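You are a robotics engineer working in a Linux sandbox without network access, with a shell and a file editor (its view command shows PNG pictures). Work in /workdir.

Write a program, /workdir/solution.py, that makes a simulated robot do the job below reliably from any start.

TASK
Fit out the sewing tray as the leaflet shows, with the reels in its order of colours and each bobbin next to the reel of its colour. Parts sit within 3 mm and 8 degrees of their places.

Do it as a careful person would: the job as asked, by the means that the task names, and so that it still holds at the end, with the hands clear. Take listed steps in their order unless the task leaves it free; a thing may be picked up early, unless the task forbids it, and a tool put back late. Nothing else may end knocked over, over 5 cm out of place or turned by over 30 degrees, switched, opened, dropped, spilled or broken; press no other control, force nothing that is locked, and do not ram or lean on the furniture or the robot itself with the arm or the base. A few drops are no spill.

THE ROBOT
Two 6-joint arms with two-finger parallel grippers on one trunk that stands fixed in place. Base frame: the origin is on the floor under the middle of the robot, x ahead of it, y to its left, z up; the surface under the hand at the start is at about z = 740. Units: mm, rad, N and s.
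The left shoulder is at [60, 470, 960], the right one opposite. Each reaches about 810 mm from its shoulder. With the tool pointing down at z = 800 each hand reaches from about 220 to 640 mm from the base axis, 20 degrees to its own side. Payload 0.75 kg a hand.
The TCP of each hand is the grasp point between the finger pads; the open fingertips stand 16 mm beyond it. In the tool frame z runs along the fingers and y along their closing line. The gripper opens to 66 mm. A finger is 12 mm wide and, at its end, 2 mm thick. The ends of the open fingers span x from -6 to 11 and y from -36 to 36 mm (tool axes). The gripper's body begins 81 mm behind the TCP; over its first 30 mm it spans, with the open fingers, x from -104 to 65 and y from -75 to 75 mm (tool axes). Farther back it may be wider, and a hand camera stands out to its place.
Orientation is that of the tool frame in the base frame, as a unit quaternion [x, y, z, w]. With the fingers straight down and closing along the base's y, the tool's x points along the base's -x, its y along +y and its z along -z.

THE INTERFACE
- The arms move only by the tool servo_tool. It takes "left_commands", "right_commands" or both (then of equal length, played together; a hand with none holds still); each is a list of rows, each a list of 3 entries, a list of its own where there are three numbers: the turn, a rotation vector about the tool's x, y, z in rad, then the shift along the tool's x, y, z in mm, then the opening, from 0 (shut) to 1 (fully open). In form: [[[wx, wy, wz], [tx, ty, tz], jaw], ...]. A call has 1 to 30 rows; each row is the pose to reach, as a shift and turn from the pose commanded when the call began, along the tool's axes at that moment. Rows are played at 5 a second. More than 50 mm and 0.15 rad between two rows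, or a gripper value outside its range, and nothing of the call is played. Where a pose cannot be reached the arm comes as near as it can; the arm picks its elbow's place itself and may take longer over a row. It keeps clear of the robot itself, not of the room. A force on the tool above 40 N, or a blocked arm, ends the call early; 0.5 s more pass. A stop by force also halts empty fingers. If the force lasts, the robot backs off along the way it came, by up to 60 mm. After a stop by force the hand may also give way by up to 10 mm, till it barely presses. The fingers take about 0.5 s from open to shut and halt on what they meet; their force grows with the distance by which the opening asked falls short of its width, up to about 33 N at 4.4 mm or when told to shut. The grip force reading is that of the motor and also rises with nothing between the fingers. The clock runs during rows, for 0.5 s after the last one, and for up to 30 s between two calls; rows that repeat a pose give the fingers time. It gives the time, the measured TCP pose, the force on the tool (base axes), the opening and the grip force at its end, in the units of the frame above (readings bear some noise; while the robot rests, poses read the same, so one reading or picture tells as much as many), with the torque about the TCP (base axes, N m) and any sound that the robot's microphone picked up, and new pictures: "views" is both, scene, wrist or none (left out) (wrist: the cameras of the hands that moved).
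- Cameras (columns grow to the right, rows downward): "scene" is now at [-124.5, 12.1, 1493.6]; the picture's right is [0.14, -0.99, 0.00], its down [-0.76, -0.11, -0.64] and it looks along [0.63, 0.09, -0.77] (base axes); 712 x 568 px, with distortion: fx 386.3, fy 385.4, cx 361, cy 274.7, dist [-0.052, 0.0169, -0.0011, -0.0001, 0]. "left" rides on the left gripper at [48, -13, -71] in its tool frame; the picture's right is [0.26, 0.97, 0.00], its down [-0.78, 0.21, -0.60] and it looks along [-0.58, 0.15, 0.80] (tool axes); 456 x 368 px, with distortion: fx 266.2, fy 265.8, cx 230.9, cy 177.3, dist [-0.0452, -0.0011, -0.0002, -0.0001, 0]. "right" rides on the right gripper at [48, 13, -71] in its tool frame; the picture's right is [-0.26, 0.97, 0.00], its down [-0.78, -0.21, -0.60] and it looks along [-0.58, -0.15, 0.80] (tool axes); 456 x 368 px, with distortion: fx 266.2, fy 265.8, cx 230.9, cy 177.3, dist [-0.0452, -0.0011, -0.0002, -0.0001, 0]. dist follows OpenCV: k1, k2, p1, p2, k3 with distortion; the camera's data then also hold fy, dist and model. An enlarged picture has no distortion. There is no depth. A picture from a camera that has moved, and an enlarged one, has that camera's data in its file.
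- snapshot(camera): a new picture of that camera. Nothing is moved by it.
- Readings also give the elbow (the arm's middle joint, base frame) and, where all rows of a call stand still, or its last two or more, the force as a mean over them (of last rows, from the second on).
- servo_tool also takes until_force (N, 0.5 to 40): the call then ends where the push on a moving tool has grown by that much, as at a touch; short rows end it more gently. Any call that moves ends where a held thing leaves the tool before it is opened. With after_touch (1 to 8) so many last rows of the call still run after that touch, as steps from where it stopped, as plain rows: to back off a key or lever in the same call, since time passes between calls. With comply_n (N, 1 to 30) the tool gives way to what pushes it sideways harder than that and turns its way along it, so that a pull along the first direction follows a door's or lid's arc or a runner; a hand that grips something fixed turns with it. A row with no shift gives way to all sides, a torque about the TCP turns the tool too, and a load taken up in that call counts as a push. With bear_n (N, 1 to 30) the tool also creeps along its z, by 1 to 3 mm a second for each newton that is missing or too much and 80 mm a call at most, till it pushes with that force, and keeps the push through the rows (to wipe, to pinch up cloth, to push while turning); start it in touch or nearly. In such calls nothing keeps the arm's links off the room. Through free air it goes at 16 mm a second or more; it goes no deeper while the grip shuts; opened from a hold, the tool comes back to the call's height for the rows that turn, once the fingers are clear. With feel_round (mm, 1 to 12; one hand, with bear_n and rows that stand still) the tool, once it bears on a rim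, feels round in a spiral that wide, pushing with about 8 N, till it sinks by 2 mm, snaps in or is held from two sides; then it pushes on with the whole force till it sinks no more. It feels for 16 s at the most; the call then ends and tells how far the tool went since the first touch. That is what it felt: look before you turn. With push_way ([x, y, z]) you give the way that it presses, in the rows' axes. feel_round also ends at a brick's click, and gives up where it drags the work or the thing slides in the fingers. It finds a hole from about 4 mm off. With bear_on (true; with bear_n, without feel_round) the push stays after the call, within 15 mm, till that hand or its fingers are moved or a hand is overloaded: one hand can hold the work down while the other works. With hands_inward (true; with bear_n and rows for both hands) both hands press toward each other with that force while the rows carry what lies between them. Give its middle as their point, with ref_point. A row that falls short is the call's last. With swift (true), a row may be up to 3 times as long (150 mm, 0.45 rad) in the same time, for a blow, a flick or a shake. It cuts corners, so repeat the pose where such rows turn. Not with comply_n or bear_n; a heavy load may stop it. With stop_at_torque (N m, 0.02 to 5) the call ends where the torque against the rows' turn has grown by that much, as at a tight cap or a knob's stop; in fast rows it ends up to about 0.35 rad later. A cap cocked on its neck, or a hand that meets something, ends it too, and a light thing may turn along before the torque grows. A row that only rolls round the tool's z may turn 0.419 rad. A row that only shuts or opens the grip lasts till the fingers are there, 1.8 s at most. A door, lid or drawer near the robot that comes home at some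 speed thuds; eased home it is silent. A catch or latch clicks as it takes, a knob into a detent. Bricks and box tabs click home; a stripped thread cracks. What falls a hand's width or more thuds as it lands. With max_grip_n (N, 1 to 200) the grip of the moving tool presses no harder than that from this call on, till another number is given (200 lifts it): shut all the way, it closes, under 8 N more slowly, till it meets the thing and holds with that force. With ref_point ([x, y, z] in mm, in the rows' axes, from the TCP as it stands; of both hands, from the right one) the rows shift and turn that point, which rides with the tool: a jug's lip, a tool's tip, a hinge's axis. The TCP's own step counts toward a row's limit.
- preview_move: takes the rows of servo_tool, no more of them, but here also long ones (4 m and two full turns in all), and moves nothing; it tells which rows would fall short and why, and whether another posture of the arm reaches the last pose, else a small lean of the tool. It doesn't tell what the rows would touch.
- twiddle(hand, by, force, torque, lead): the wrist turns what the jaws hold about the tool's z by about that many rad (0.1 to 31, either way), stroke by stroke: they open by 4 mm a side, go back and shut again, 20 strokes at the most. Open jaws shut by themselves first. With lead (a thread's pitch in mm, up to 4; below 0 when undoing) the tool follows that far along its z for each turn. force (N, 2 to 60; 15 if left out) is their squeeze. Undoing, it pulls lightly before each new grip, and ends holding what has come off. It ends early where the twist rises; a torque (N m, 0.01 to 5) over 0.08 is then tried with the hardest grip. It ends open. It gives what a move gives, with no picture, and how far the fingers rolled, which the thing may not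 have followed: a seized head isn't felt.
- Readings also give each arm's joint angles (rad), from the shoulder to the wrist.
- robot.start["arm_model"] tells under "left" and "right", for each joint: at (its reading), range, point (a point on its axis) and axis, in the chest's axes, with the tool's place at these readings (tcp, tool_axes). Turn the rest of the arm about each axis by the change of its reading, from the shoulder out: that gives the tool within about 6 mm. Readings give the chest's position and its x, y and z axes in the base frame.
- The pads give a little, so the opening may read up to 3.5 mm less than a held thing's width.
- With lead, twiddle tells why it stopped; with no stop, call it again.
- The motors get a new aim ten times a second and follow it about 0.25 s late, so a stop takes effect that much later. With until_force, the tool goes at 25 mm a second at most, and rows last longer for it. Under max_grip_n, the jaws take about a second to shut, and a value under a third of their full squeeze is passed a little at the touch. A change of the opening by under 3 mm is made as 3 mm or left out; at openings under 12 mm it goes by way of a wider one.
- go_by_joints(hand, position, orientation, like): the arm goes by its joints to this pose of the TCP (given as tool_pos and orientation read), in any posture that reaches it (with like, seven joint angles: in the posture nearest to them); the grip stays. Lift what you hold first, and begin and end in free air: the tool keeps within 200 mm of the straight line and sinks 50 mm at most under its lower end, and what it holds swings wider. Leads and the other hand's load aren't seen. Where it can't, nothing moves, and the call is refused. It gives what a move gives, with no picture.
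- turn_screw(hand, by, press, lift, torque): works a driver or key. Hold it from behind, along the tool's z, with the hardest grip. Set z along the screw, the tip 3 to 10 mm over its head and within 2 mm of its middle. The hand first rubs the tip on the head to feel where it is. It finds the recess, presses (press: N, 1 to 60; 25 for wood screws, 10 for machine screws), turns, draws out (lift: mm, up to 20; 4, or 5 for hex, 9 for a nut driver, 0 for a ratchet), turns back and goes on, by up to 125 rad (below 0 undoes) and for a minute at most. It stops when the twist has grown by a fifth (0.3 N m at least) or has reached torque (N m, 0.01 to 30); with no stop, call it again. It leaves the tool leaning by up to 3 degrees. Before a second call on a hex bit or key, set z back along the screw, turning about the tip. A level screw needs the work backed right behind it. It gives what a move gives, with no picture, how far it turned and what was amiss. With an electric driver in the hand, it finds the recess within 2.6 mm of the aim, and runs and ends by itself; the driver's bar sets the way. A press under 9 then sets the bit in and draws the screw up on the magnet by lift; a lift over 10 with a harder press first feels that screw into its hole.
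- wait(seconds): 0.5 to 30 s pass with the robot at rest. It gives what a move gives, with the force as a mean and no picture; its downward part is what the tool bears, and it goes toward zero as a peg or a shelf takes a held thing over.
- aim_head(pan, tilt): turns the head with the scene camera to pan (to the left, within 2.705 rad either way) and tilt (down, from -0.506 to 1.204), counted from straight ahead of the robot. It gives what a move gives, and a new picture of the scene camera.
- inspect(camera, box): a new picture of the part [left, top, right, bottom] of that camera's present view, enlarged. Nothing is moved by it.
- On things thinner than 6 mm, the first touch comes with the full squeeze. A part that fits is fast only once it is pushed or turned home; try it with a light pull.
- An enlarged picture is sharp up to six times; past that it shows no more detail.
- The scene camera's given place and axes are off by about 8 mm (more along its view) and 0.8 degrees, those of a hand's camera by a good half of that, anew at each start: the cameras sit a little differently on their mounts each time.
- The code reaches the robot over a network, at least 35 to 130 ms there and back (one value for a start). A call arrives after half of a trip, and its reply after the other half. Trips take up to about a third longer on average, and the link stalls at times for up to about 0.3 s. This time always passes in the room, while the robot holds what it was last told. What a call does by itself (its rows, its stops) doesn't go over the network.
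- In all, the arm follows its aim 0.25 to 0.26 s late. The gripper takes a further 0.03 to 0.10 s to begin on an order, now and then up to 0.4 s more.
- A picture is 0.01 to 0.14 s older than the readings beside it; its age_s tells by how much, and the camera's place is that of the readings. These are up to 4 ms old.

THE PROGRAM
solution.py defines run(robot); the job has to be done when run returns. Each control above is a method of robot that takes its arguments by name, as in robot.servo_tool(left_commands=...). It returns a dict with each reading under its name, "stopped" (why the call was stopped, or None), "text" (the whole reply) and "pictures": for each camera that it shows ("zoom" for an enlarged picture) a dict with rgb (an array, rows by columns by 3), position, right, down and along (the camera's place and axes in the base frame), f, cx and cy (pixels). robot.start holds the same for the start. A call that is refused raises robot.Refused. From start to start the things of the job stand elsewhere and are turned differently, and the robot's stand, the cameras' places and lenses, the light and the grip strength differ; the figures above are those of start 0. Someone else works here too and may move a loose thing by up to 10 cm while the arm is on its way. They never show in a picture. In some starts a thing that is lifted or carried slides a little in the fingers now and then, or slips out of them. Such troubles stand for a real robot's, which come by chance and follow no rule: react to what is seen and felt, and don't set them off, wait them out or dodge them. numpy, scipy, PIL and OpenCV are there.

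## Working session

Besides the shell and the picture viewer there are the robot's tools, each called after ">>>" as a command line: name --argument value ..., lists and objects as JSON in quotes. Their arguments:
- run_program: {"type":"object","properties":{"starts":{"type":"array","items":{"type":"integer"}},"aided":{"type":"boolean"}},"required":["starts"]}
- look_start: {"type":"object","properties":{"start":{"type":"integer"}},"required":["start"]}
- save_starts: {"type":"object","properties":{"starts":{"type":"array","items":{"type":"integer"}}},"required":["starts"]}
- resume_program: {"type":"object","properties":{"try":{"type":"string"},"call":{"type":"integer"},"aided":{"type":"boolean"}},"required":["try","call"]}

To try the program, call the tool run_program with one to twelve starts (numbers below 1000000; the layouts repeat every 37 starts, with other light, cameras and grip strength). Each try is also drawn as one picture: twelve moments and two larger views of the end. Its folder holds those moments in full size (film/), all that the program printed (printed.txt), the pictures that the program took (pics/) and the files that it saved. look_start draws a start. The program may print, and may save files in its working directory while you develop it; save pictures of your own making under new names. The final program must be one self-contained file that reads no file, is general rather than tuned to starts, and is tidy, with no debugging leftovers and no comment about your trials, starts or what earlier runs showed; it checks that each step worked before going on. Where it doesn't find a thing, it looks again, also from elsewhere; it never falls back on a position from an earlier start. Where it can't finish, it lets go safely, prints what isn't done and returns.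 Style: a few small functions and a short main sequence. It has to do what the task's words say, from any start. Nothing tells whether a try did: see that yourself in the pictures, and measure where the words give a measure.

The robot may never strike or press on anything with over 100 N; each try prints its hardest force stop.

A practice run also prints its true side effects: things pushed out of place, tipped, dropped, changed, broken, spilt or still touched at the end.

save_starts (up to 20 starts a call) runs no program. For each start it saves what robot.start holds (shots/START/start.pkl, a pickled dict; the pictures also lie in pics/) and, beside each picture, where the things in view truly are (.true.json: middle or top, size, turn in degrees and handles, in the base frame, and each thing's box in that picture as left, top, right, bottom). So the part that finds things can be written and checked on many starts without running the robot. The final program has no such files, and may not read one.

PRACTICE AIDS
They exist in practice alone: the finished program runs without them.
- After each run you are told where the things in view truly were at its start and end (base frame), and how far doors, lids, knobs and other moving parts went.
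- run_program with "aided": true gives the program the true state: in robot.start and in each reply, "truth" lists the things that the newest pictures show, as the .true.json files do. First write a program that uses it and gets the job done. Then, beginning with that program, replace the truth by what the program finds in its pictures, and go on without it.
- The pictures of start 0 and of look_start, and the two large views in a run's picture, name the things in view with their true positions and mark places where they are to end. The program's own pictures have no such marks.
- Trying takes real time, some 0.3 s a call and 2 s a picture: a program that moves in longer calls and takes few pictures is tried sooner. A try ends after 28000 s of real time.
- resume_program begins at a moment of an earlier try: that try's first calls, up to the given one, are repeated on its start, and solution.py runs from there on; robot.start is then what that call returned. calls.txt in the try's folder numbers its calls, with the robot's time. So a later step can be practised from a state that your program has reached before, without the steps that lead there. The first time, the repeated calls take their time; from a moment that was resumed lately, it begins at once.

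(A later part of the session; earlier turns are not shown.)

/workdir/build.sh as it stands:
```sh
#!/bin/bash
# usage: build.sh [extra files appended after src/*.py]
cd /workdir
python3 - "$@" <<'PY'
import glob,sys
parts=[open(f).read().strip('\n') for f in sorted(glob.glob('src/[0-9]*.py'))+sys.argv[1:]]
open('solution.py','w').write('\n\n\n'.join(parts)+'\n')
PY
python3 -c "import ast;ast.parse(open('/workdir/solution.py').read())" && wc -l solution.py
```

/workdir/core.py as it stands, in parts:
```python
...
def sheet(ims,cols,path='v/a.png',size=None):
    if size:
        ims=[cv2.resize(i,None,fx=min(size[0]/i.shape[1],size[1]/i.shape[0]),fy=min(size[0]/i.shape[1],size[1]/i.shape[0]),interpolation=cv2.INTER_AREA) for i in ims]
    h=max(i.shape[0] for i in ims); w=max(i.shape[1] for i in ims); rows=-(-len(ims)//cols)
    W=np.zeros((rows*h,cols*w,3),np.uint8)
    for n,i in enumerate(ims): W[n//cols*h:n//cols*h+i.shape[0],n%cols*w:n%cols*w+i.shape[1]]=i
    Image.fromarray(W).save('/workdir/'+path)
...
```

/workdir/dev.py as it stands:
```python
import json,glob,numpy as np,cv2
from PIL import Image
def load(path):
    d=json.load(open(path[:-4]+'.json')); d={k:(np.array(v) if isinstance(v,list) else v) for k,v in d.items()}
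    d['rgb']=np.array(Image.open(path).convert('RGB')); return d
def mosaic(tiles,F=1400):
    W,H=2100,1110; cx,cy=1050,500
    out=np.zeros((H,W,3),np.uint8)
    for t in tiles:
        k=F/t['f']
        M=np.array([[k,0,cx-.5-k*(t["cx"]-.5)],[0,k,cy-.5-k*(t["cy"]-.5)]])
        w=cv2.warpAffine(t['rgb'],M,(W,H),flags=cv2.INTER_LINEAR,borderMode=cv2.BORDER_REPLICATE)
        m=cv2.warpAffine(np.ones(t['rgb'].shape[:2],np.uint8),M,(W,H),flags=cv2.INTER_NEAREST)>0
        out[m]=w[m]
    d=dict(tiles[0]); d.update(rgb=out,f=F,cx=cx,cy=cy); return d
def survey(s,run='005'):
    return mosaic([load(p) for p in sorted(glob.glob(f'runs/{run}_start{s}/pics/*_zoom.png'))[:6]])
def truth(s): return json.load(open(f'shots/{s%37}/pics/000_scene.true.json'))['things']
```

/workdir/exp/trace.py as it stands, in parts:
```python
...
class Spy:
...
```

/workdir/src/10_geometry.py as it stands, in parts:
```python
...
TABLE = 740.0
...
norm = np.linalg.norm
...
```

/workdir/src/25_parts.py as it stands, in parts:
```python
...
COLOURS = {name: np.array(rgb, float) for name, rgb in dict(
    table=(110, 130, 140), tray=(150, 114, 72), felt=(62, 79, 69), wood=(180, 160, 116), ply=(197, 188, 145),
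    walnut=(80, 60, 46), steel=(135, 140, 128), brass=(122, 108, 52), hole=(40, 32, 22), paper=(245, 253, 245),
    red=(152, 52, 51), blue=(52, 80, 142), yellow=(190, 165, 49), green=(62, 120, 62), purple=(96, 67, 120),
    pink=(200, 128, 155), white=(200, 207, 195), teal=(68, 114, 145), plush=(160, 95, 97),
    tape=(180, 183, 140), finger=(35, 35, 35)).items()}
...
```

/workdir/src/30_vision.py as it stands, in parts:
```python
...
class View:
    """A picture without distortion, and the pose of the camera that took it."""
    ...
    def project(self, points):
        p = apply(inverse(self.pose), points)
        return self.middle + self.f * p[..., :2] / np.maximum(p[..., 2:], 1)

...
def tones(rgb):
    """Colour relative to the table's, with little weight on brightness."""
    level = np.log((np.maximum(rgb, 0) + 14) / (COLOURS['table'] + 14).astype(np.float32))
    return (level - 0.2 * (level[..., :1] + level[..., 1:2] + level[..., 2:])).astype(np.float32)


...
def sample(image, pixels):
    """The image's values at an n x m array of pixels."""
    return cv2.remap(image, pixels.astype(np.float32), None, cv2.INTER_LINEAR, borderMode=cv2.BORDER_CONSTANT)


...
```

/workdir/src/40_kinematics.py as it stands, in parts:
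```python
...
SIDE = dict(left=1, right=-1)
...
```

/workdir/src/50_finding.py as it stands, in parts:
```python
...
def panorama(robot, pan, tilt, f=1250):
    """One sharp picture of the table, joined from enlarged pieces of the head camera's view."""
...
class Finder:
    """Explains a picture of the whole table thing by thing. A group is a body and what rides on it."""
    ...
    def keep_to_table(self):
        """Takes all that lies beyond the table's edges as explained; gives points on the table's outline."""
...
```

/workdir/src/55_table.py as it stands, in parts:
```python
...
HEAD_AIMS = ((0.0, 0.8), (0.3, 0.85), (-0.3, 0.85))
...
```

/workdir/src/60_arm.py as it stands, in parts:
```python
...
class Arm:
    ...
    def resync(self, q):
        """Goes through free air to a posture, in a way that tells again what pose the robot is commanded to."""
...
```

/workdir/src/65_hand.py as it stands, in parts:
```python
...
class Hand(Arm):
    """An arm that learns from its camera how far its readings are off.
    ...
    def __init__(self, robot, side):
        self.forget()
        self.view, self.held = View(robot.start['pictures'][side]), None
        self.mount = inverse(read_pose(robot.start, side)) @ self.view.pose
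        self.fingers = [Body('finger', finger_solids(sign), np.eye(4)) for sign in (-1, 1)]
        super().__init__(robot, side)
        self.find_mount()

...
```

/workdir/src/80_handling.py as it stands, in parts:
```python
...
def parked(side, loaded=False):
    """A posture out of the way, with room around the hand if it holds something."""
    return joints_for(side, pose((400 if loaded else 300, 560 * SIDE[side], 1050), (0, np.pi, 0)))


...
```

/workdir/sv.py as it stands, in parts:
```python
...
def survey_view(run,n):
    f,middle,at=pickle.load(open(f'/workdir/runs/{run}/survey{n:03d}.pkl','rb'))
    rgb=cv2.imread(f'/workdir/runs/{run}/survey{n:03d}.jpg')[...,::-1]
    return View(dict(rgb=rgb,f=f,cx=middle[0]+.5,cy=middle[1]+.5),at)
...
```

View /workdir/v/a.png

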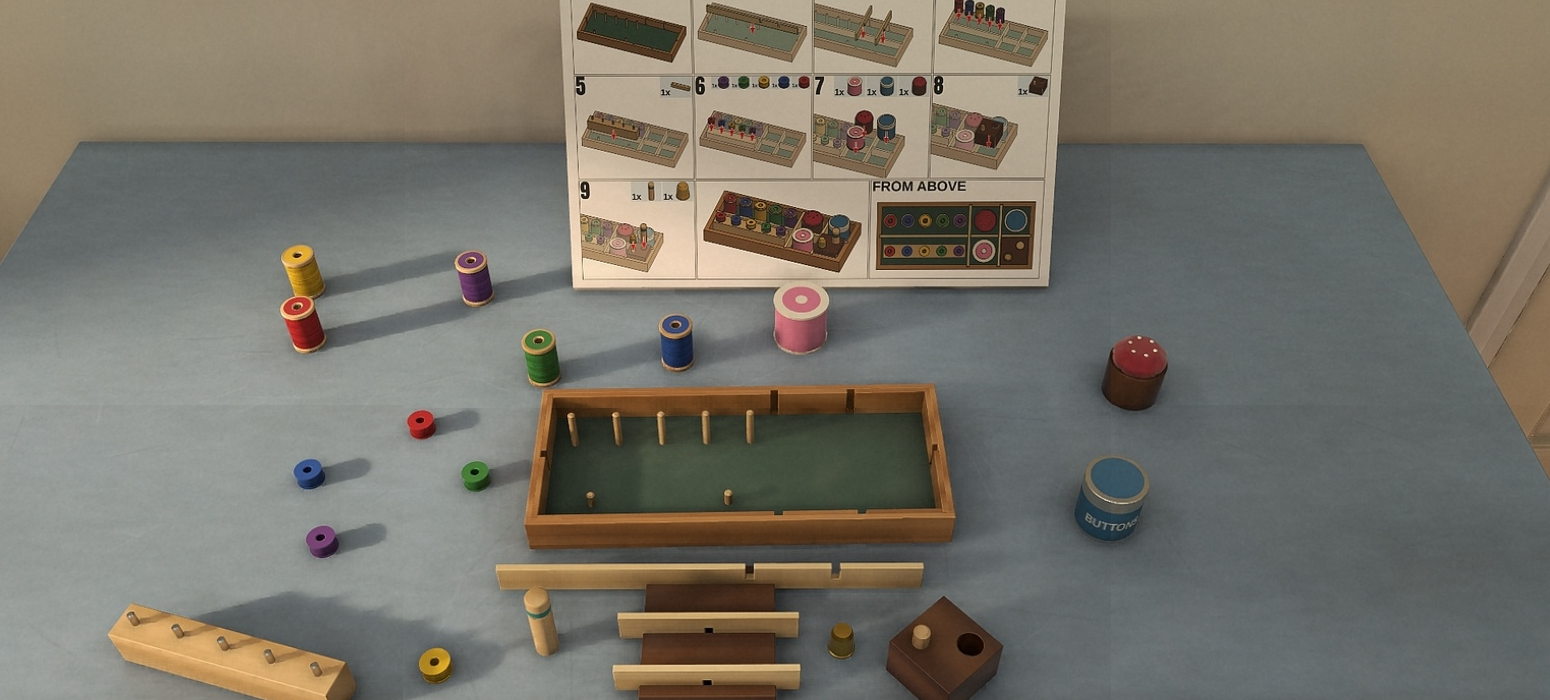

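```bash
cd /workdir && export OMP_NUM_THREADS=1; cat > t68.py <<'E'
"""table masks of first surveys"""
from sv import *
import glob,sys
ims=[]
for d in sys.argv[1:]:
    run,n=d.split(':') if ':' in d else (d,1)
    v=survey_view(run,int(n)); F=Finder(v); F.unexplained[8][:]=1; o=F.keep_to_table()
    bare=norm(F.seen[8],axis=2)<0.2
    im=(F.levels[8].rgb/v.gain.mean()).clip(0,255).astype(np.uint8); im[bare]=im[bare]*0.6+(0,70,0); im[F.unexplained[8]<0.5]=im[F.unexplained[8]<0.5]*0.6+(80,0,0)
    im=cv2.resize(im,None,fx=2,fy=2,interpolation=0); cv2.putText(im,d,(5,15),0,0.5,(255,255,0),1); ims.append(im)
sheet(ims,3,size=(534,284))
E
python3 t68.py 029_start57 029_start57:2 029_start57:3 029_start47 029_start49 029_start50 029_start52 029_start54 029_start56 029_start59 029_start60 029_start61
```

```text
(no output)
```

View /workdir/v/a.png

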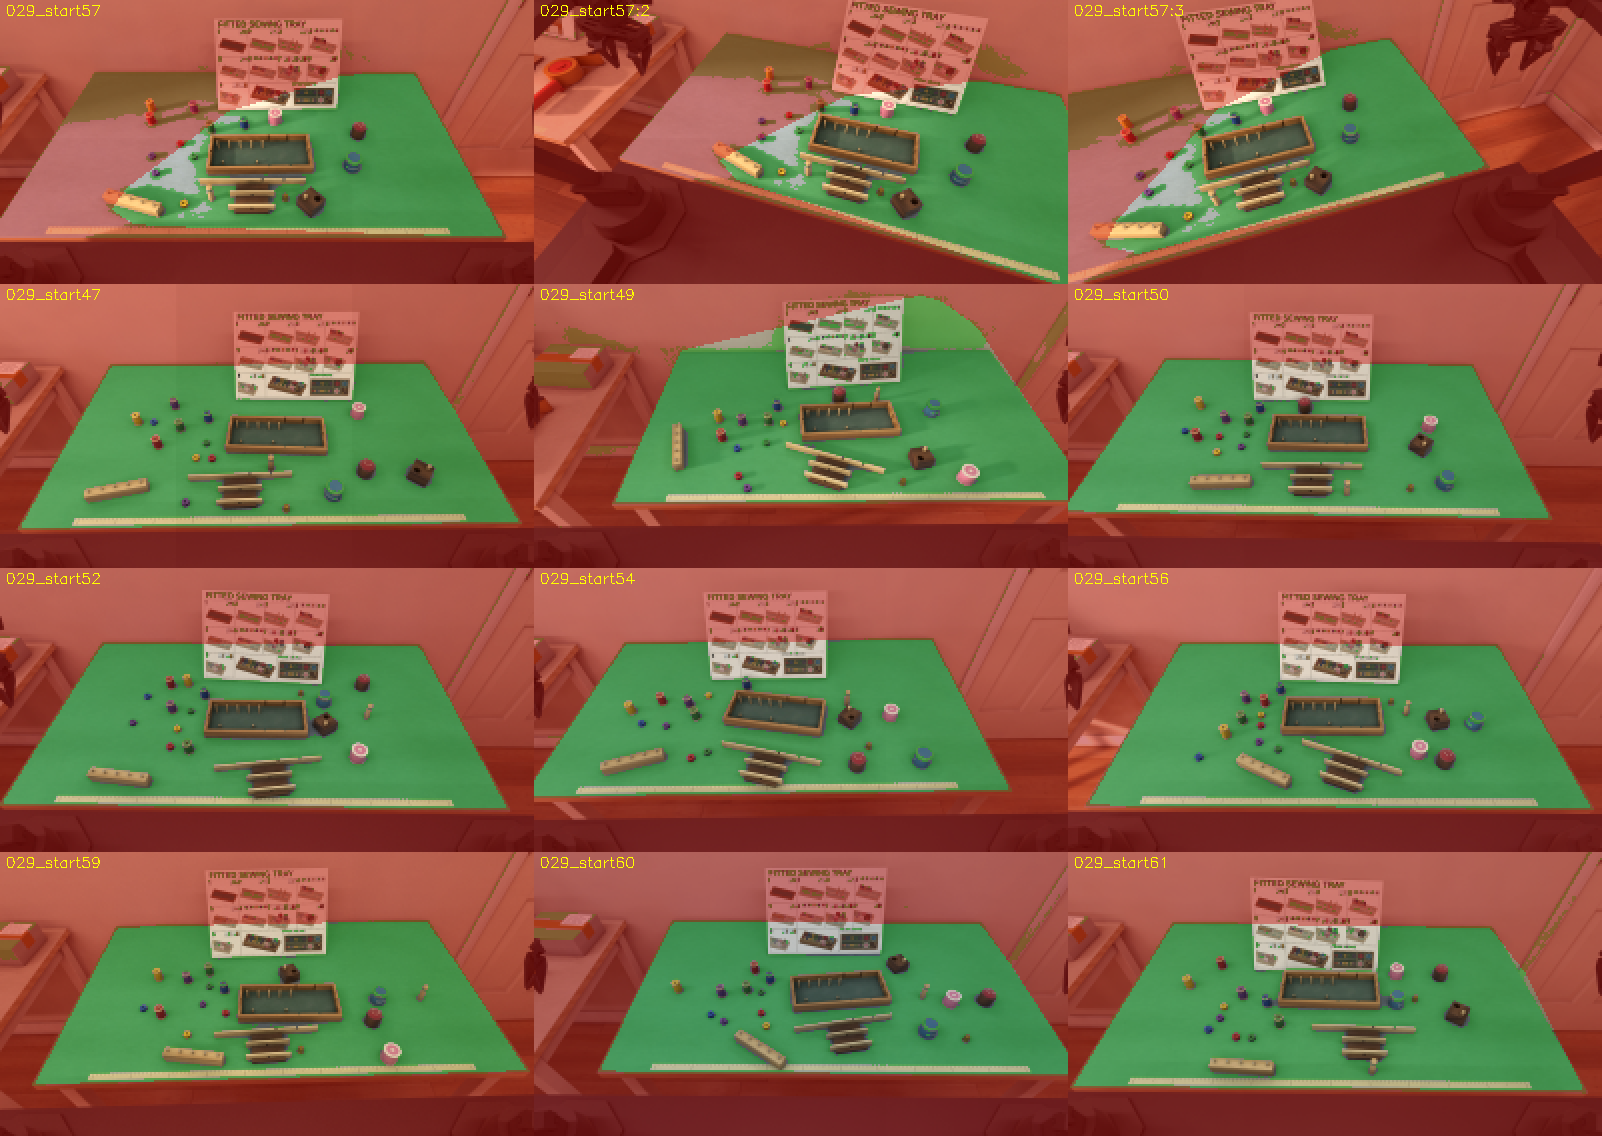

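>>> save_starts --starts '[300,301,302,303,304,305,306,307,308,309,310,311,312,313,314,315,316,317,318,319]'

```text
shots/300: start.pkl, pics/000_scene.true.json, pics/000_right.true.json, pics/000_left.true.json
shots/301: start.pkl, pics/000_scene.true.json, pics/000_right.true.json, pics/000_left.true.json
shots/302: start.pkl, pics/000_scene.true.json, pics/000_right.true.json, pics/000_left.true.json
shots/303: start.pkl, pics/000_scene.true.json, pics/000_right.true.json, pics/000_left.true.json
shots/304: start.pkl, pics/000_scene.true.json, pics/000_right.true.json, pics/000_left.true.json
shots/305: start.pkl, pics/000_scene.true.json, pics/000_right.true.json, pics/000_left.true.json
shots/306: start.pkl, pics/000_scene.true.json, pics/000_right.true.json, pics/000_left.true.json
shots/307: start.pkl, pics/000_scene.true.json, pics/000_right.true.json, pics/000_left.true.json
shots/308: start.pkl, pics/000_scene.true.json, pics/000_right.true.json, pics/000_left.true.json
shots/309: start.pkl, pics/000_scene.true.json, pics/000_right.true.json, pics/000_left.true.json
shots/310: start.pkl, pics/000_scene.true.json, pics/000_right.true.json, pics/000_left.true.json
shots/311: start.pkl, pics/000_scene.true.json, pics/000_right.true.json, pics/000_left.true.json
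shots/312: start.pkl, pics/000_scene.true.json, pics/000_right.true.json, pics/000_left.true.json
shots/313: start.pkl, pics/000_scene.true.json, pics/000_right.true.json, pics/000_left.true.json
shots/314: start.pkl, pics/000_scene.true.json, pics/000_right.true.json, pics/000_left.true.json
shots/315: start.pkl, pics/000_scene.true.json, pics/000_right.true.json, pics/000_left.true.json
shots/316: start.pkl, pics/000_scene.true.json, pics/000_right.true.json, pics/000_left.true.json
shots/317: start.pkl, pics/000_scene.true.json, pics/000_right.true.json, pics/000_left.true.json
shots/318: start.pkl, pics/000_scene.true.json, pics/000_right.true.json, pics/000_left.true.json
shots/319: start.pkl, pics/000_scene.true.json, pics/000_right.true.json, pics/000_left.true.json
```

>>> save_starts --starts '[320,321,322,323,324,325,326,327,328,329,330,331,332,333,334,335,336,337,338,339]'

```text
shots/320: start.pkl, pics/000_scene.true.json, pics/000_right.true.json, pics/000_left.true.json
shots/321: start.pkl, pics/000_scene.true.json, pics/000_right.true.json, pics/000_left.true.json
shots/322: start.pkl, pics/000_scene.true.json, pics/000_right.true.json, pics/000_left.true.json
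shots/323: start.pkl, pics/000_scene.true.json, pics/000_right.true.json, pics/000_left.true.json
shots/324: start.pkl, pics/000_scene.true.json, pics/000_right.true.json, pics/000_left.true.json
shots/325: start.pkl, pics/000_scene.true.json, pics/000_right.true.json, pics/000_left.true.json
shots/326: start.pkl, pics/000_scene.true.json, pics/000_right.true.json, pics/000_left.true.json
shots/327: start.pkl, pics/000_scene.true.json, pics/000_right.true.json, pics/000_left.true.json
shots/328: start.pkl, pics/000_scene.true.json, pics/000_right.true.json, pics/000_left.true.json
shots/329: start.pkl, pics/000_scene.true.json, pics/000_right.true.json, pics/000_left.true.json
shots/330: start.pkl, pics/000_scene.true.json, pics/000_right.true.json, pics/000_left.true.json
shots/331: start.pkl, pics/000_scene.true.json, pics/000_right.true.json, pics/000_left.true.json
shots/332: start.pkl, pics/000_scene.true.json, pics/000_right.true.json, pics/000_left.true.json
shots/333: start.pkl, pics/000_scene.true.json, pics/000_right.true.json, pics/000_left.true.json
shots/334: start.pkl, pics/000_scene.true.json, pics/000_right.true.json, pics/000_left.true.json
shots/335: start.pkl, pics/000_scene.true.json, pics/000_right.true.json, pics/000_left.true.json
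shots/336: start.pkl, pics/000_scene.true.json, pics/000_right.true.json, pics/000_left.true.json
shots/337: start.pkl, pics/000_scene.true.json, pics/000_right.true.json, pics/000_left.true.json
shots/338: start.pkl, pics/000_scene.true.json, pics/000_right.true.json, pics/000_left.true.json
shots/339: start.pkl, pics/000_scene.true.json, pics/000_right.true.json, pics/000_left.true.json
```

```bash
cd /workdir && export OMP_NUM_THREADS=1
cat > t69.py <<'E'
"""how uneven the light on the table is in saved starts"""
from core import *
import glob
R=[]
for d in glob.glob('shots/*/start.pkl'):
    s=int(d.split('/')[1]); v=View(pickle.load(open(d,'rb'))['pictures']['scene'])
    g=np.stack(np.meshgrid(np.linspace(320,700,30),np.linspace(-550,550,60),TABLE),-1)[:,:,0]; c=sample(v.rgb,v.project(g)); gain=np.median(c,(0,1))/COLOURS['table']; t=norm(tones(c/gain),axis=2)
    R.append(((t>0.12).mean()-(t>0.4).mean(),s,gain,v))
R.sort(key=lambda r:-r[0]); print([(s,round(a,2)) for a,s,_,_ in R[:20]],len(R)); print(np.percentile([r[2] for r in R],[0,50,100],axis=0).round(2))
ims=[]
for a,s,g,v in R[:16]:
    im=v.rgb[100:420,80:640].clip(0,255).astype(np.uint8).copy(); cv2.putText(im,str(s),(5,25),0,0.9,(255,255,0),2); ims.append(im)
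sheet(ims,4,size=(420,240))
E
python3 t69.py
```

```text
[(31, np.float64(0.51)), (207, np.float64(0.5)), (208, np.float64(0.46)), (34, np.float64(0.37)), (218, np.float64(0.35)), (33, np.float64(0.34)), (26, np.float64(0.31)), (35, np.float64(0.3)), (17, np.float64(0.24)), (210, np.float64(0.24)), (312, np.float64(0.24)), (339, np.float64(0.22)), (12, np.float64(0.21)), (308, np.float64(0.21)), (318, np.float64(0.2)), (309, np.float64(0.19)), (315, np.float64(0.19)), (201, np.float64(0.18)), (16, np.float64(0.18)), (311, np.float64(0.18))] 97
[[0.56 0.51 0.46]
 [1.13 1.02 0.95]
 [1.55 1.38 1.35]]
```

View /workdir/v/a.png

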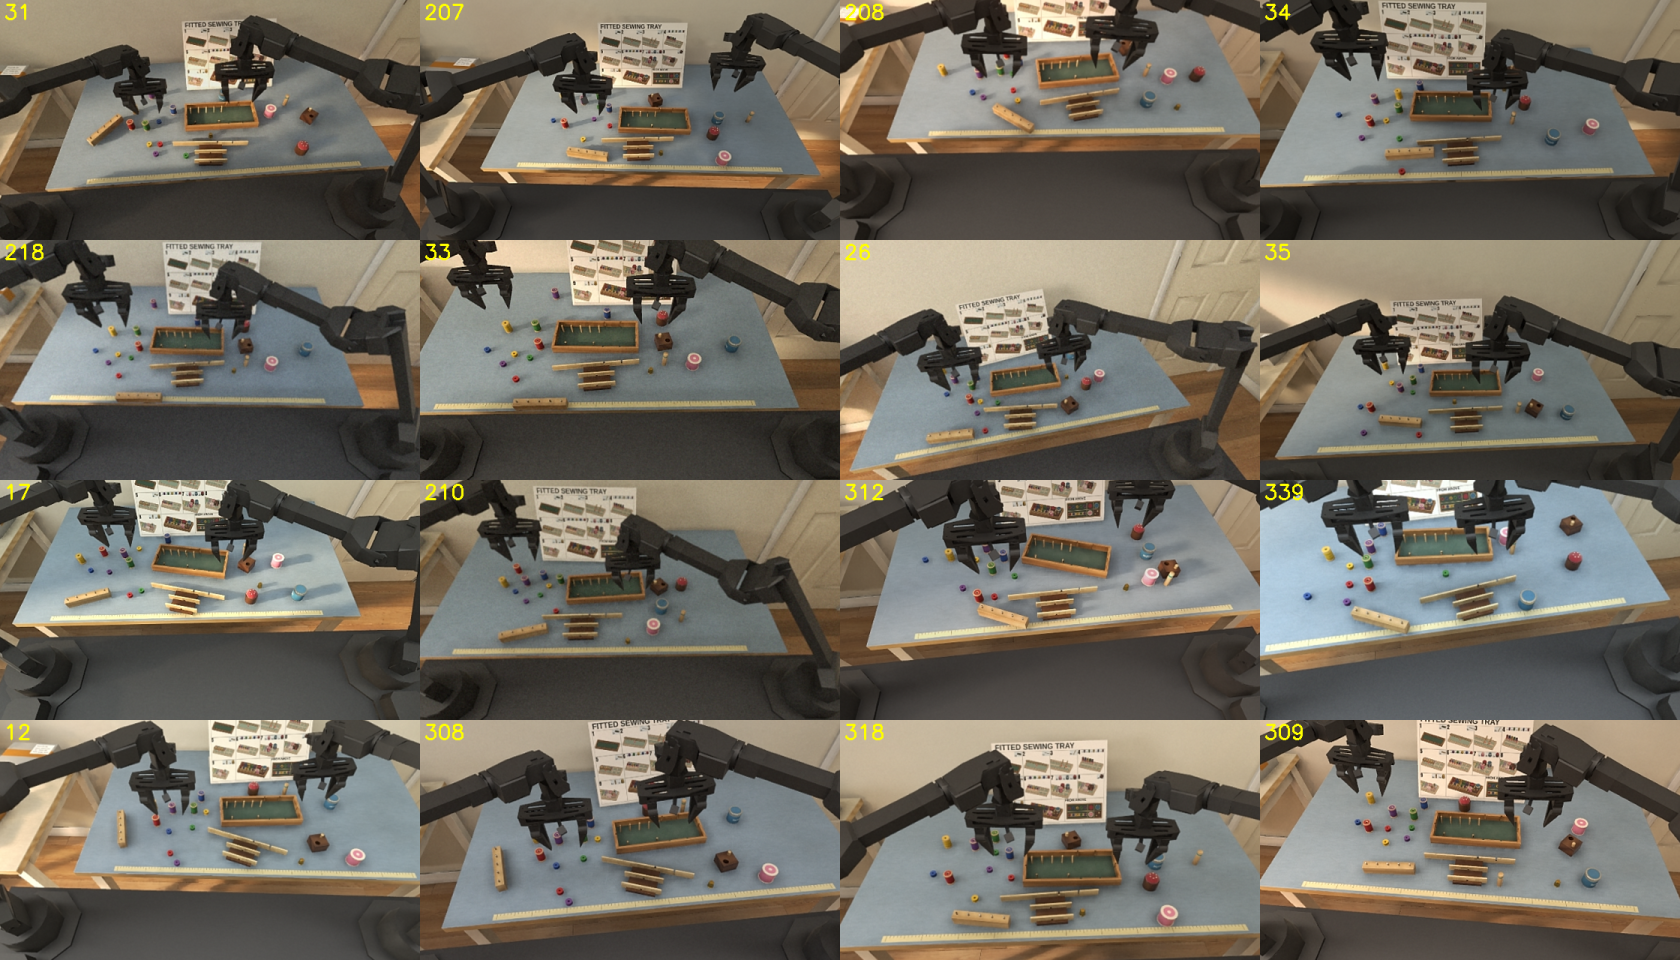

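```bash
cd /workdir && cat > exp/pano.py <<'E'
def run(robot):
    spy=Spy(robot)
    hands = [Hand(spy, side) for side in SIDE]
    for hand in hands:
        hand.resync(parked(hand.side))
    for aim in HEAD_AIMS: panorama(spy,*aim)
    spy.aim_head(pan=2.5,tilt=0)
E
./build.sh exp/trace.py exp/pano.py
```

```text
2111 solution.py
```

>>> run_program --starts '[31,207,208,34,218,17,312,339]' --aided true

```text
start 31: the program ran to its end; ended at 16 s after 24 calls; force stops 0; side effects: none; picture: runs/032_start31/film.png
truly, at the start (base frame, mm): sewing tray middle [515.0, -100.0, 761.0], turned -90.0 degrees; long divider middle [372.0, -45.0, 757.0], turned -94.0 degrees; short divider middle [292.0, -40.0, 757.0], turned -94.0 degrees; short divider middle [332.0, -43.0, 757.0], turned -94.0 degrees; bobbin rail middle [472.0, 380.0, 761.0], turned -38.0 degrees; cotton reel middle [485.0, 279.0, 761.0], turned 126.0 degrees; wound bobbin middle [388.0, 156.0, 746.0], turned 80.0 degrees; cotton reel middle [558.0, 105.0, 761.0], turned -13.0 degrees; wound bobbin middle [507.0, 167.0, 746.0], turned -13.0 degrees; cotton reel middle [573.0, 273.0, 761.0], turned -119.0 degrees; wound bobbin middle [391.0, 198.0, 746.0], turned 127.0 degrees; cotton reel middle [477.0, 216.0, 761.0], turned -114.0 degrees; wound bobbin middle [327.0, 53.0, 746.0], turned 63.0 degrees; cotton reel middle [664.0, 210.0, 761.0], turned 45.0 degrees; wound bobbin middle [344.0, 170.0, 746.0], turned -138.0 degrees; pincushion middle [320.0, -398.0, 765.0], turned -97.0 degrees
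truly, at the end (base frame, mm): sewing tray middle [515.0, -100.0, 761.0], turned -90.0 degrees; long divider middle [372.0, -45.0, 757.0], turned -94.0 degrees; bobbin rail middle [472.0, 380.0, 761.0], turned -38.0 degrees; cotton reel middle [485.0, 279.0, 761.0], turned 126.0 degrees; wound bobbin middle [388.0, 156.0, 746.0], turned 80.0 degrees; cotton reel middle [558.0, 105.0, 761.0], turned -13.0 degrees; wound bobbin middle [507.0, 167.0, 746.0], turned -13.0 degrees; cotton reel middle [573.0, 273.0, 761.0], turned -119.0 degrees; wound bobbin middle [391.0, 198.0, 746.0], turned 127.0 degrees; cotton reel middle [477.0, 216.0, 761.0], turned -114.0 degrees; cotton reel middle [664.0, 210.0, 761.0], turned 45.0 degrees; wound bobbin middle [344.0, 170.0, 746.0], turned -138.0 degrees; pincushion middle [320.0, -398.0, 765.0], turned -97.0 degrees; button canister middle [631.0, -127.0, 764.0], turned -150.0 degrees; ribbon roll middle [519.0, -320.0, 761.0], turned 29.0 degrees; tool block middle [482.0, -484.0, 765.0], turned 130.0 degrees

start 207: the program ran to its end; ended at 17 s after 24 calls; force stops 0; side effects: none; picture: runs/032_start207/film.png
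truly, at the start (base frame, mm): sewing tray middle [527.0, -80.0, 761.0], turned -91.0 degrees; long divider middle [418.0, -9.0, 757.0], turned -87.0 degrees; short divider middle [338.0, -12.0, 757.0], turned -87.0 degrees; short divider middle [378.0, -11.0, 757.0], turned -87.0 degrees; bobbin rail middle [342.0, 188.0, 761.0], turned 82.0 degrees; cotton reel middle [495.0, 310.0, 761.0], turned -73.0 degrees; wound bobbin middle [499.0, 115.0, 746.0], turned -167.0 degrees; cotton reel middle [593.0, 124.0, 761.0], turned 159.0 degrees; wound bobbin middle [525.0, 373.0, 746.0], turned -121.0 degrees; cotton reel middle [660.0, 353.0, 761.0], turned -95.0 degrees; wound bobbin middle [421.0, 220.0, 746.0], turned -70.0 degrees; cotton reel middle [681.0, 182.0, 761.0], turned -118.0 degrees; wound bobbin middle [615.0, 176.0, 746.0], turned 120.0 degrees; cotton reel middle [643.0, 252.0, 761.0], turned 178.0 degrees; wound bobbin middle [537.0, 189.0, 746.0], turned 145.0 degrees; pincushion middle [454.0, -326.0, 765.0], turned -133.0 degrees
truly, at the end (base frame, mm): sewing tray middle [527.0, -80.0, 761.0], turned -91.0 degrees; long divider middle [418.0, -9.0, 757.0], turned -87.0 degrees; short divider middle [338.0, -12.0, 757.0], turned -87.0 degrees; short divider middle [378.0, -11.0, 757.0], turned -87.0 degrees; bobbin rail middle [342.0, 188.0, 761.0], turned 82.0 degrees; cotton reel middle [495.0, 310.0, 761.0], turned -73.0 degrees; wound bobbin middle [499.0, 115.0, 746.0], turned -167.0 degrees; cotton reel middle [593.0, 124.0, 761.0], turned 159.0 degrees; cotton reel middle [660.0, 353.0, 761.0], turned -95.0 degrees; wound bobbin middle [421.0, 220.0, 746.0], turned -70.0 degrees; cotton reel middle [681.0, 182.0, 761.0], turned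 -118.0 degrees; wound bobbin middle [615.0, 176.0, 746.0], turned 120.0 degrees; cotton reel middle [643.0, 252.0, 761.0], turned 178.0 degrees; wound bobbin middle [537.0, 189.0, 746.0], turned 145.0 degrees; pincushion middle [454.0, -326.0, 765.0], turned -133.0 degrees; ribbon roll middle [331.0, -338.0, 761.0], turned -94.0 degrees

start 208: the program ran to its end; ended at 18 s after 24 calls; force stops 0; side effects: none; picture: runs/032_start208/film.png
truly, at the start (base frame, mm): sewing tray middle [570.0, -115.0, 761.0], turned -84.0 degrees; long divider middle [438.0, -120.0, 757.0], turned -80.0 degrees; short divider middle [359.0, -134.0, 757.0], turned -80.0 degrees; short divider middle [399.0, -127.0, 757.0], turned -80.0 degrees; bobbin rail middle [347.0, 121.0, 761.0], turned -124.0 degrees; cotton reel middle [667.0, 168.0, 761.0], turned 69.0 degrees; wound bobbin middle [481.0, 130.0, 746.0], turned 125.0 degrees; cotton reel middle [620.0, 113.0, 761.0], turned 33.0 degrees; wound bobbin middle [473.0, 284.0, 746.0], turned 34.0 degrees; cotton reel middle [575.0, 412.0, 761.0], turned 27.0 degrees; wound bobbin middle [431.0, 110.0, 746.0], turned 73.0 degrees; cotton reel middle [573.0, 185.0, 761.0], turned 101.0 degrees; wound bobbin middle [567.0, 138.0, 746.0], turned -146.0 degrees; cotton reel middle [557.0, 266.0, 761.0], turned -57.0 degrees; wound bobbin middle [448.0, 240.0, 746.0], turned 69.0 degrees; pincushion middle [537.0, -582.0, 765.0], turned 63.0 degrees
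truly, at the end (base frame, mm): sewing tray middle [570.0, -115.0, 761.0], turned -84.0 degrees; long divider middle [438.0, -120.0, 757.0], turned -80.0 degrees; short divider middle [359.0, -134.0, 757.0], turned -80.0 degrees; short divider middle [399.0, -127.0, 757.0], turned -80.0 degrees; bobbin rail middle [347.0, 121.0, 761.0], turned -124.0 degrees; cotton reel middle [667.0, 168.0, 761.0], turned 69.0 degrees; wound bobbin middle [481.0, 130.0, 746.0], turned 125.0 degrees; cotton reel middle [620.0, 113.0, 761.0], turned 33.0 degrees; wound bobbin middle [473.0, 284.0, 746.0], turned 34.0 degrees; wound bobbin middle [431.0, 110.0, 746.0], turned 73.0 degrees; cotton reel middle [573.0, 185.0, 761.0], turned 101.0 degrees; wound bobbin middle [567.0, 138.0, 746.0], turned -146.0 degrees; cotton reel middle [557.0, 266.0, 761.0], turned -57.0 degrees; wound bobbin middle [448.0, 240.0, 746.0], turned 69.0 degrees; pincushion middle [537.0, -582.0, 765.0], turned 63.0 degrees; button canister middle [414.0, -362.0, 764.0], turned -60.0 degrees

start 34: the program ran to its end; ended at 16 s after 24 calls; force stops 0; side effects: none; picture: runs/032_start34/film.png
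truly, at the start (base frame, mm): sewing tray middle [538.0, 34.0, 761.0], turned -92.0 degrees; long divider middle [373.0, 4.0, 757.0], turned -87.0 degrees; short divider middle [293.0, 1.0, 757.0], turned -87.0 degrees; short divider middle [333.0, 3.0, 757.0], turned -87.0 degrees; bobbin rail middle [324.0, 173.0, 761.0], turned 92.0 degrees; cotton reel middle [465.0, 335.0, 761.0], turned 32.0 degrees; wound bobbin middle [261.0, 195.0, 746.0], turned 88.0 degrees; cotton reel middle [649.0, 166.0, 761.0], turned -85.0 degrees; wound bobbin middle [512.0, 467.0, 746.0], turned -81.0 degrees; cotton reel middle [603.0, 248.0, 761.0], turned 162.0 degrees; wound bobbin middle [478.0, 281.0, 746.0], turned -62.0 degrees; cotton reel middle [528.0, 237.0, 761.0], turned 65.0 degrees; wound bobbin middle [394.0, 220.0, 746.0], turned -33.0 degrees; cotton reel middle [576.0, 337.0, 761.0], turned 101.0 degrees; wound bobbin middle [401.0, 356.0, 746.0], turned 11.0 degrees; pincushion middle [544.0, -255.0, 765.0], turned -13.0 degrees
truly, at the end (base frame, mm): sewing tray middle [538.0, 34.0, 761.0], turned -92.0 degrees; long divider middle [373.0, 4.0, 757.0], turned -87.0 degrees; bobbin rail middle [324.0, 173.0, 761.0], turned 92.0 degrees; cotton reel middle [465.0, 335.0, 761.0], turned 32.0 degrees; cotton reel middle [649.0, 166.0, 761.0], turned -85.0 degrees; cotton reel middle [603.0, 248.0, 761.0], turned 162.0 degrees; wound bobbin middle [478.0, 281.0, 746.0], turned -62.0 degrees; cotton reel middle [528.0, 237.0, 761.0], turned 65.0 degrees; wound bobbin middle [394.0, 220.0, 746.0], turned -33.0 degrees; cotton reel middle [576.0, 337.0, 761.0], turned 101.0 degrees; wound bobbin middle [401.0, 356.0, 746.0], turned 11.0 degrees; button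 canister middle [374.0, -327.0, 764.0], turned -146.0 degrees; ribbon roll middle [418.0, -480.0, 761.0], turned -136.0 degrees; tool block middle [726.0, -239.0, 765.0], turned -172.0 degrees

start 218: the program ran to its end; ended at 16 s after 24 calls; force stops 0; side effects: none; picture: runs/032_start218/film.png
truly, at the start (base frame, mm): sewing tray middle [522.0, 112.0, 761.0], turned -91.0 degrees; long divider middle [394.0, 106.0, 757.0], turned -85.0 degrees; short divider middle [314.0, 99.0, 757.0], turned -85.0 degrees; short divider middle [354.0, 103.0, 757.0], turned -85.0 degrees; bobbin rail middle [245.0, 270.0, 761.0], turned 90.0 degrees; cotton reel middle [483.0, 316.0, 761.0], turned 98.0 degrees; wound bobbin middle [345.0, 374.0, 746.0], turned 25.0 degrees; cotton reel middle [637.0, 76.0, 761.0], turned -44.0 degrees; wound bobbin middle [470.0, 505.0, 746.0], turned 83.0 degrees; cotton reel middle [569.0, 451.0, 761.0], turned 78.0 degrees; wound bobbin middle [449.0, 403.0, 746.0], turned -165.0 degrees; cotton reel middle [573.0, 343.0, 761.0], turned 96.0 degrees; wound bobbin middle [433.0, 345.0, 746.0], turned 7.0 degrees; cotton reel middle [756.0, 297.0, 761.0], turned 9.0 degrees; wound bobbin middle [407.0, 433.0, 746.0], turned 57.0 degrees; pincushion middle [608.0, -138.0, 765.0], turned -142.0 degrees
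truly, at the end (base frame, mm): sewing tray middle [522.0, 112.0, 761.0], turned -91.0 degrees; long divider middle [394.0, 106.0, 757.0], turned -85.0 degrees; short divider middle [314.0, 99.0, 757.0], turned -85.0 degrees; short divider middle [354.0, 103.0, 757.0], turned -85.0 degrees; bobbin rail middle [245.0, 270.0, 761.0], turned 90.0 degrees; cotton reel middle [483.0, 316.0, 761.0], turned 98.0 degrees; wound bobbin middle [345.0, 374.0, 746.0], turned 25.0 degrees; cotton reel middle [569.0, 451.0, 761.0], turned 78.0 degrees; wound bobbin middle [449.0, 403.0, 746.0], turned -165.0 degrees; cotton reel middle [573.0, 343.0, 761.0], turned 96.0 degrees; wound bobbin middle [433.0, 345.0, 746.0], turned 7.0 degrees; cotton reel middle [756.0, 297.0, 761.0], turned 9.0 degrees; wound bobbin middle [407.0, 433.0, 746.0], turned 57.0 degrees; button canister middle [473.0, -382.0, 764.0], turned 150.0 degrees; ribbon roll middle [399.0, -229.0, 761.0], turned 130.0 degrees

start 17: the program ran to its end; ended at 16 s after 24 calls; force stops 0; side effects: none; picture: runs/032_start17/film.png
truly, at the start (base frame, mm): sewing tray middle [560.0, 87.0, 761.0], turned -100.0 degrees; long divider middle [400.0, 96.0, 757.0], turned -104.0 degrees; short divider middle [322.0, 116.0, 757.0], turned -104.0 degrees; short divider middle [361.0, 106.0, 757.0], turned -104.0 degrees; bobbin rail middle [379.0, 480.0, 761.0], turned -73.0 degrees; cotton reel middle [620.0, 474.0, 761.0], turned 101.0 degrees; wound bobbin middle [394.0, 324.0, 746.0], turned -1.0 degrees; cotton reel middle [693.0, 197.0, 761.0], turned 146.0 degrees; wound bobbin middle [528.0, 514.0, 746.0], turned -136.0 degrees; cotton reel middle [581.0, 564.0, 761.0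], turned -119.0 degrees; wound bobbin middle [649.0, 325.0, 746.0], turned 12.0 degrees; cotton reel middle [551.0, 345.0, 761.0], turned 150.0 degrees; wound bobbin middle [414.0, 281.0, 746.0], turned 56.0 degrees; cotton reel middle [607.0, 381.0, 761.0], turned -175.0 degrees; wound bobbin middle [516.0, 432.0, 746.0], turned -98.0 degrees; pincushion middle [363.0, -149.0, 765.0], turned -23.0 degrees
truly, at the end (base frame, mm): sewing tray middle [560.0, 87.0, 761.0], turned -100.0 degrees; long divider middle [400.0, 96.0, 757.0], turned -104.0 degrees; bobbin rail middle [379.0, 480.0, 761.0], turned -73.0 degrees; cotton reel middle [620.0, 474.0, 761.0], turned 101.0 degrees; wound bobbin middle [394.0, 324.0, 746.0], turned -1.0 degrees; cotton reel middle [693.0, 197.0, 761.0], turned 146.0 degrees; wound bobbin middle [528.0, 514.0, 746.0], turned -136.0 degrees; wound bobbin middle [649.0, 325.0, 746.0], turned 12.0 degrees; cotton reel middle [551.0, 345.0, 761.0], turned 150.0 degrees; wound bobbin middle [414.0, 281.0, 746.0], turned 56.0 degrees; cotton reel middle [607.0, 381.0, 761.0], turned -175.0 degrees; wound bobbin middle [516.0, 432.0, 746.0], turned -98.0 degrees; button canister middle [373.0, -331.0, 764.0], turned 137.0 degrees

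start 312: the program ran to its end; ended at 16 s after 24 calls; force stops 0; side effects: none; picture: runs/032_start312/film.png
truly, at the start (base frame, mm): sewing tray middle [575.0, -149.0, 761.0], turned -109.0 degrees; long divider middle [405.0, -79.0, 757.0], turned -89.0 degrees; short divider middle [325.0, -80.0, 757.0], turned -89.0 degrees; short divider middle [365.0, -79.0, 757.0], turned -89.0 degrees; bobbin rail middle [333.0, 88.0, 761.0], turned 65.0 degrees; cotton reel middle [416.0, 166.0, 761.0], turned -137.0 degrees; wound bobbin middle [419.0, 117.0, 746.0], turned 33.0 degrees; cotton reel middle [588.0, 82.0, 761.0], turned -74.0 degrees; wound bobbin middle [614.0, 369.0, 746.0], turned -157.0 degrees; cotton reel middle [612.0, 276.0, 761.0], turned -117.0 degrees; wound bobbin middle [593.0, 184.0, 746.0], turned 111.0 degrees; cotton reel middle [531.0, 123.0, 761.0], turned 94.0 degrees; wound bobbin middle [502.0, 47.0, 746.0], turned 105.0 degrees; cotton reel middle [641.0, 146.0, 761.0], turned 97.0 degrees; wound bobbin middle [467.0, 224.0, 746.0], turned 133.0 degrees; pincushion middle [662.0, -441.0, 765.0], turned 82.0 degrees
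truly, at the end (base frame, mm): sewing tray middle [575.0, -149.0, 761.0], turned -109.0 degrees; long divider middle [405.0, -79.0, 757.0], turned -89.0 degrees; short divider middle [325.0, -80.0, 757.0], turned -89.0 degrees; short divider middle [365.0, -79.0, 757.0], turned -89.0 degrees; bobbin rail middle [333.0, 88.0, 761.0], turned 65.0 degrees; cotton reel middle [416.0, 166.0, 761.0], turned -137.0 degrees; wound bobbin middle [419.0, 117.0, 746.0], turned 33.0 degrees; cotton reel middle [588.0, 82.0, 761.0], turned -74.0 degrees; wound bobbin middle [614.0, 369.0, 746.0], turned -157.0 degrees; cotton reel middle [612.0, 276.0, 761.0], turned -117.0 degrees; wound bobbin middle [593.0, 184.0, 746.0], turned 111.0 degrees; cotton reel middle [531.0, 123.0, 761.0], turned 94.0 degrees; wound bobbin middle [502.0, 47.0, 746.0], turned 105.0 degrees; cotton reel middle [641.0, 146.0, 761.0], turned 97.0 degrees; wound bobbin middle [467.0, 224.0, 746.0], turned 133.0 degrees; pincushion middle [662.0, -441.0, 765.0], turned 82.0 degrees

start 339: the program ran to its end; ended at 17 s after 24 calls; force stops 0; side effects: none; picture: runs/032_start339/film.png
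truly, at the start (base frame, mm): sewing tray middle [589.0, -51.0, 761.0], turned -95.0 degrees; long divider middle [398.0, -104.0, 757.0], turned -82.0 degrees; short divider middle [319.0, -115.0, 757.0], turned -82.0 degrees; short divider middle [358.0, -110.0, 757.0], turned -82.0 degrees; bobbin rail middle [331.0, 155.0, 761.0], turned 64.0 degrees; cotton reel middle [457.0, 185.0, 761.0], turned 110.0 degrees; wound bobbin middle [478.0, 249.0, 746.0], turned -120.0 degrees; cotton reel middle [687.0, 147.0, 761.0], turned 38.0 degrees; wound bobbin middle [452.0, 368.0, 746.0], turned -144.0 degrees; cotton reel middle [602.0, 317.0, 761.0], turned -1.0 degrees; wound bobbin middle [552.0, 251.0, 746.0], turned 171.0 degrees; cotton reel middle [547.0, 192.0, 761.0], turned 171.0 degrees; wound bobbin middle [477.0, -43.0, 746.0], turned 115.0 degrees; cotton reel middle [611.0, 185.0, 761.0], turned -73.0 degrees; wound bobbin middle [414.0, 253.0, 746.0], turned -89.0 degrees; pincushion middle [453.0, -448.0, 765.0], turned -163.0 degrees
truly, at the end (base frame, mm): sewing tray middle [589.0, -51.0, 761.0], turned -95.0 degrees; long divider middle [398.0, -104.0, 757.0], turned -82.0 degrees; short divider middle [358.0, -110.0, 757.0], turned -82.0 degrees; bobbin rail middle [331.0, 155.0, 761.0], turned 64.0 degrees; cotton reel middle [457.0, 185.0, 761.0], turned 110.0 degrees; wound bobbin middle [478.0, 249.0, 746.0], turned -120.0 degrees; cotton reel middle [687.0, 147.0, 761.0], turned 38.0 degrees; wound bobbin middle [452.0, 368.0, 746.0], turned -144.0 degrees; cotton reel middle [602.0, 317.0, 761.0], turned -1.0 degrees; wound bobbin middle [552.0, 251.0, 746.0], turned 171.0 degrees; cotton reel middle [547.0, 192.0, 761.0], turned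 171.0 degrees; wound bobbin middle [477.0, -43.0, 746.0], turned 115.0 degrees; cotton reel middle [611.0, 185.0, 761.0], turned -73.0 degrees; wound bobbin middle [414.0, 253.0, 746.0], turned -89.0 degrees; pincushion middle [453.0, -448.0, 765.0], turned -163.0 degrees; button canister middle [328.0, -261.0, 764.0], turned 9.0 degrees
```

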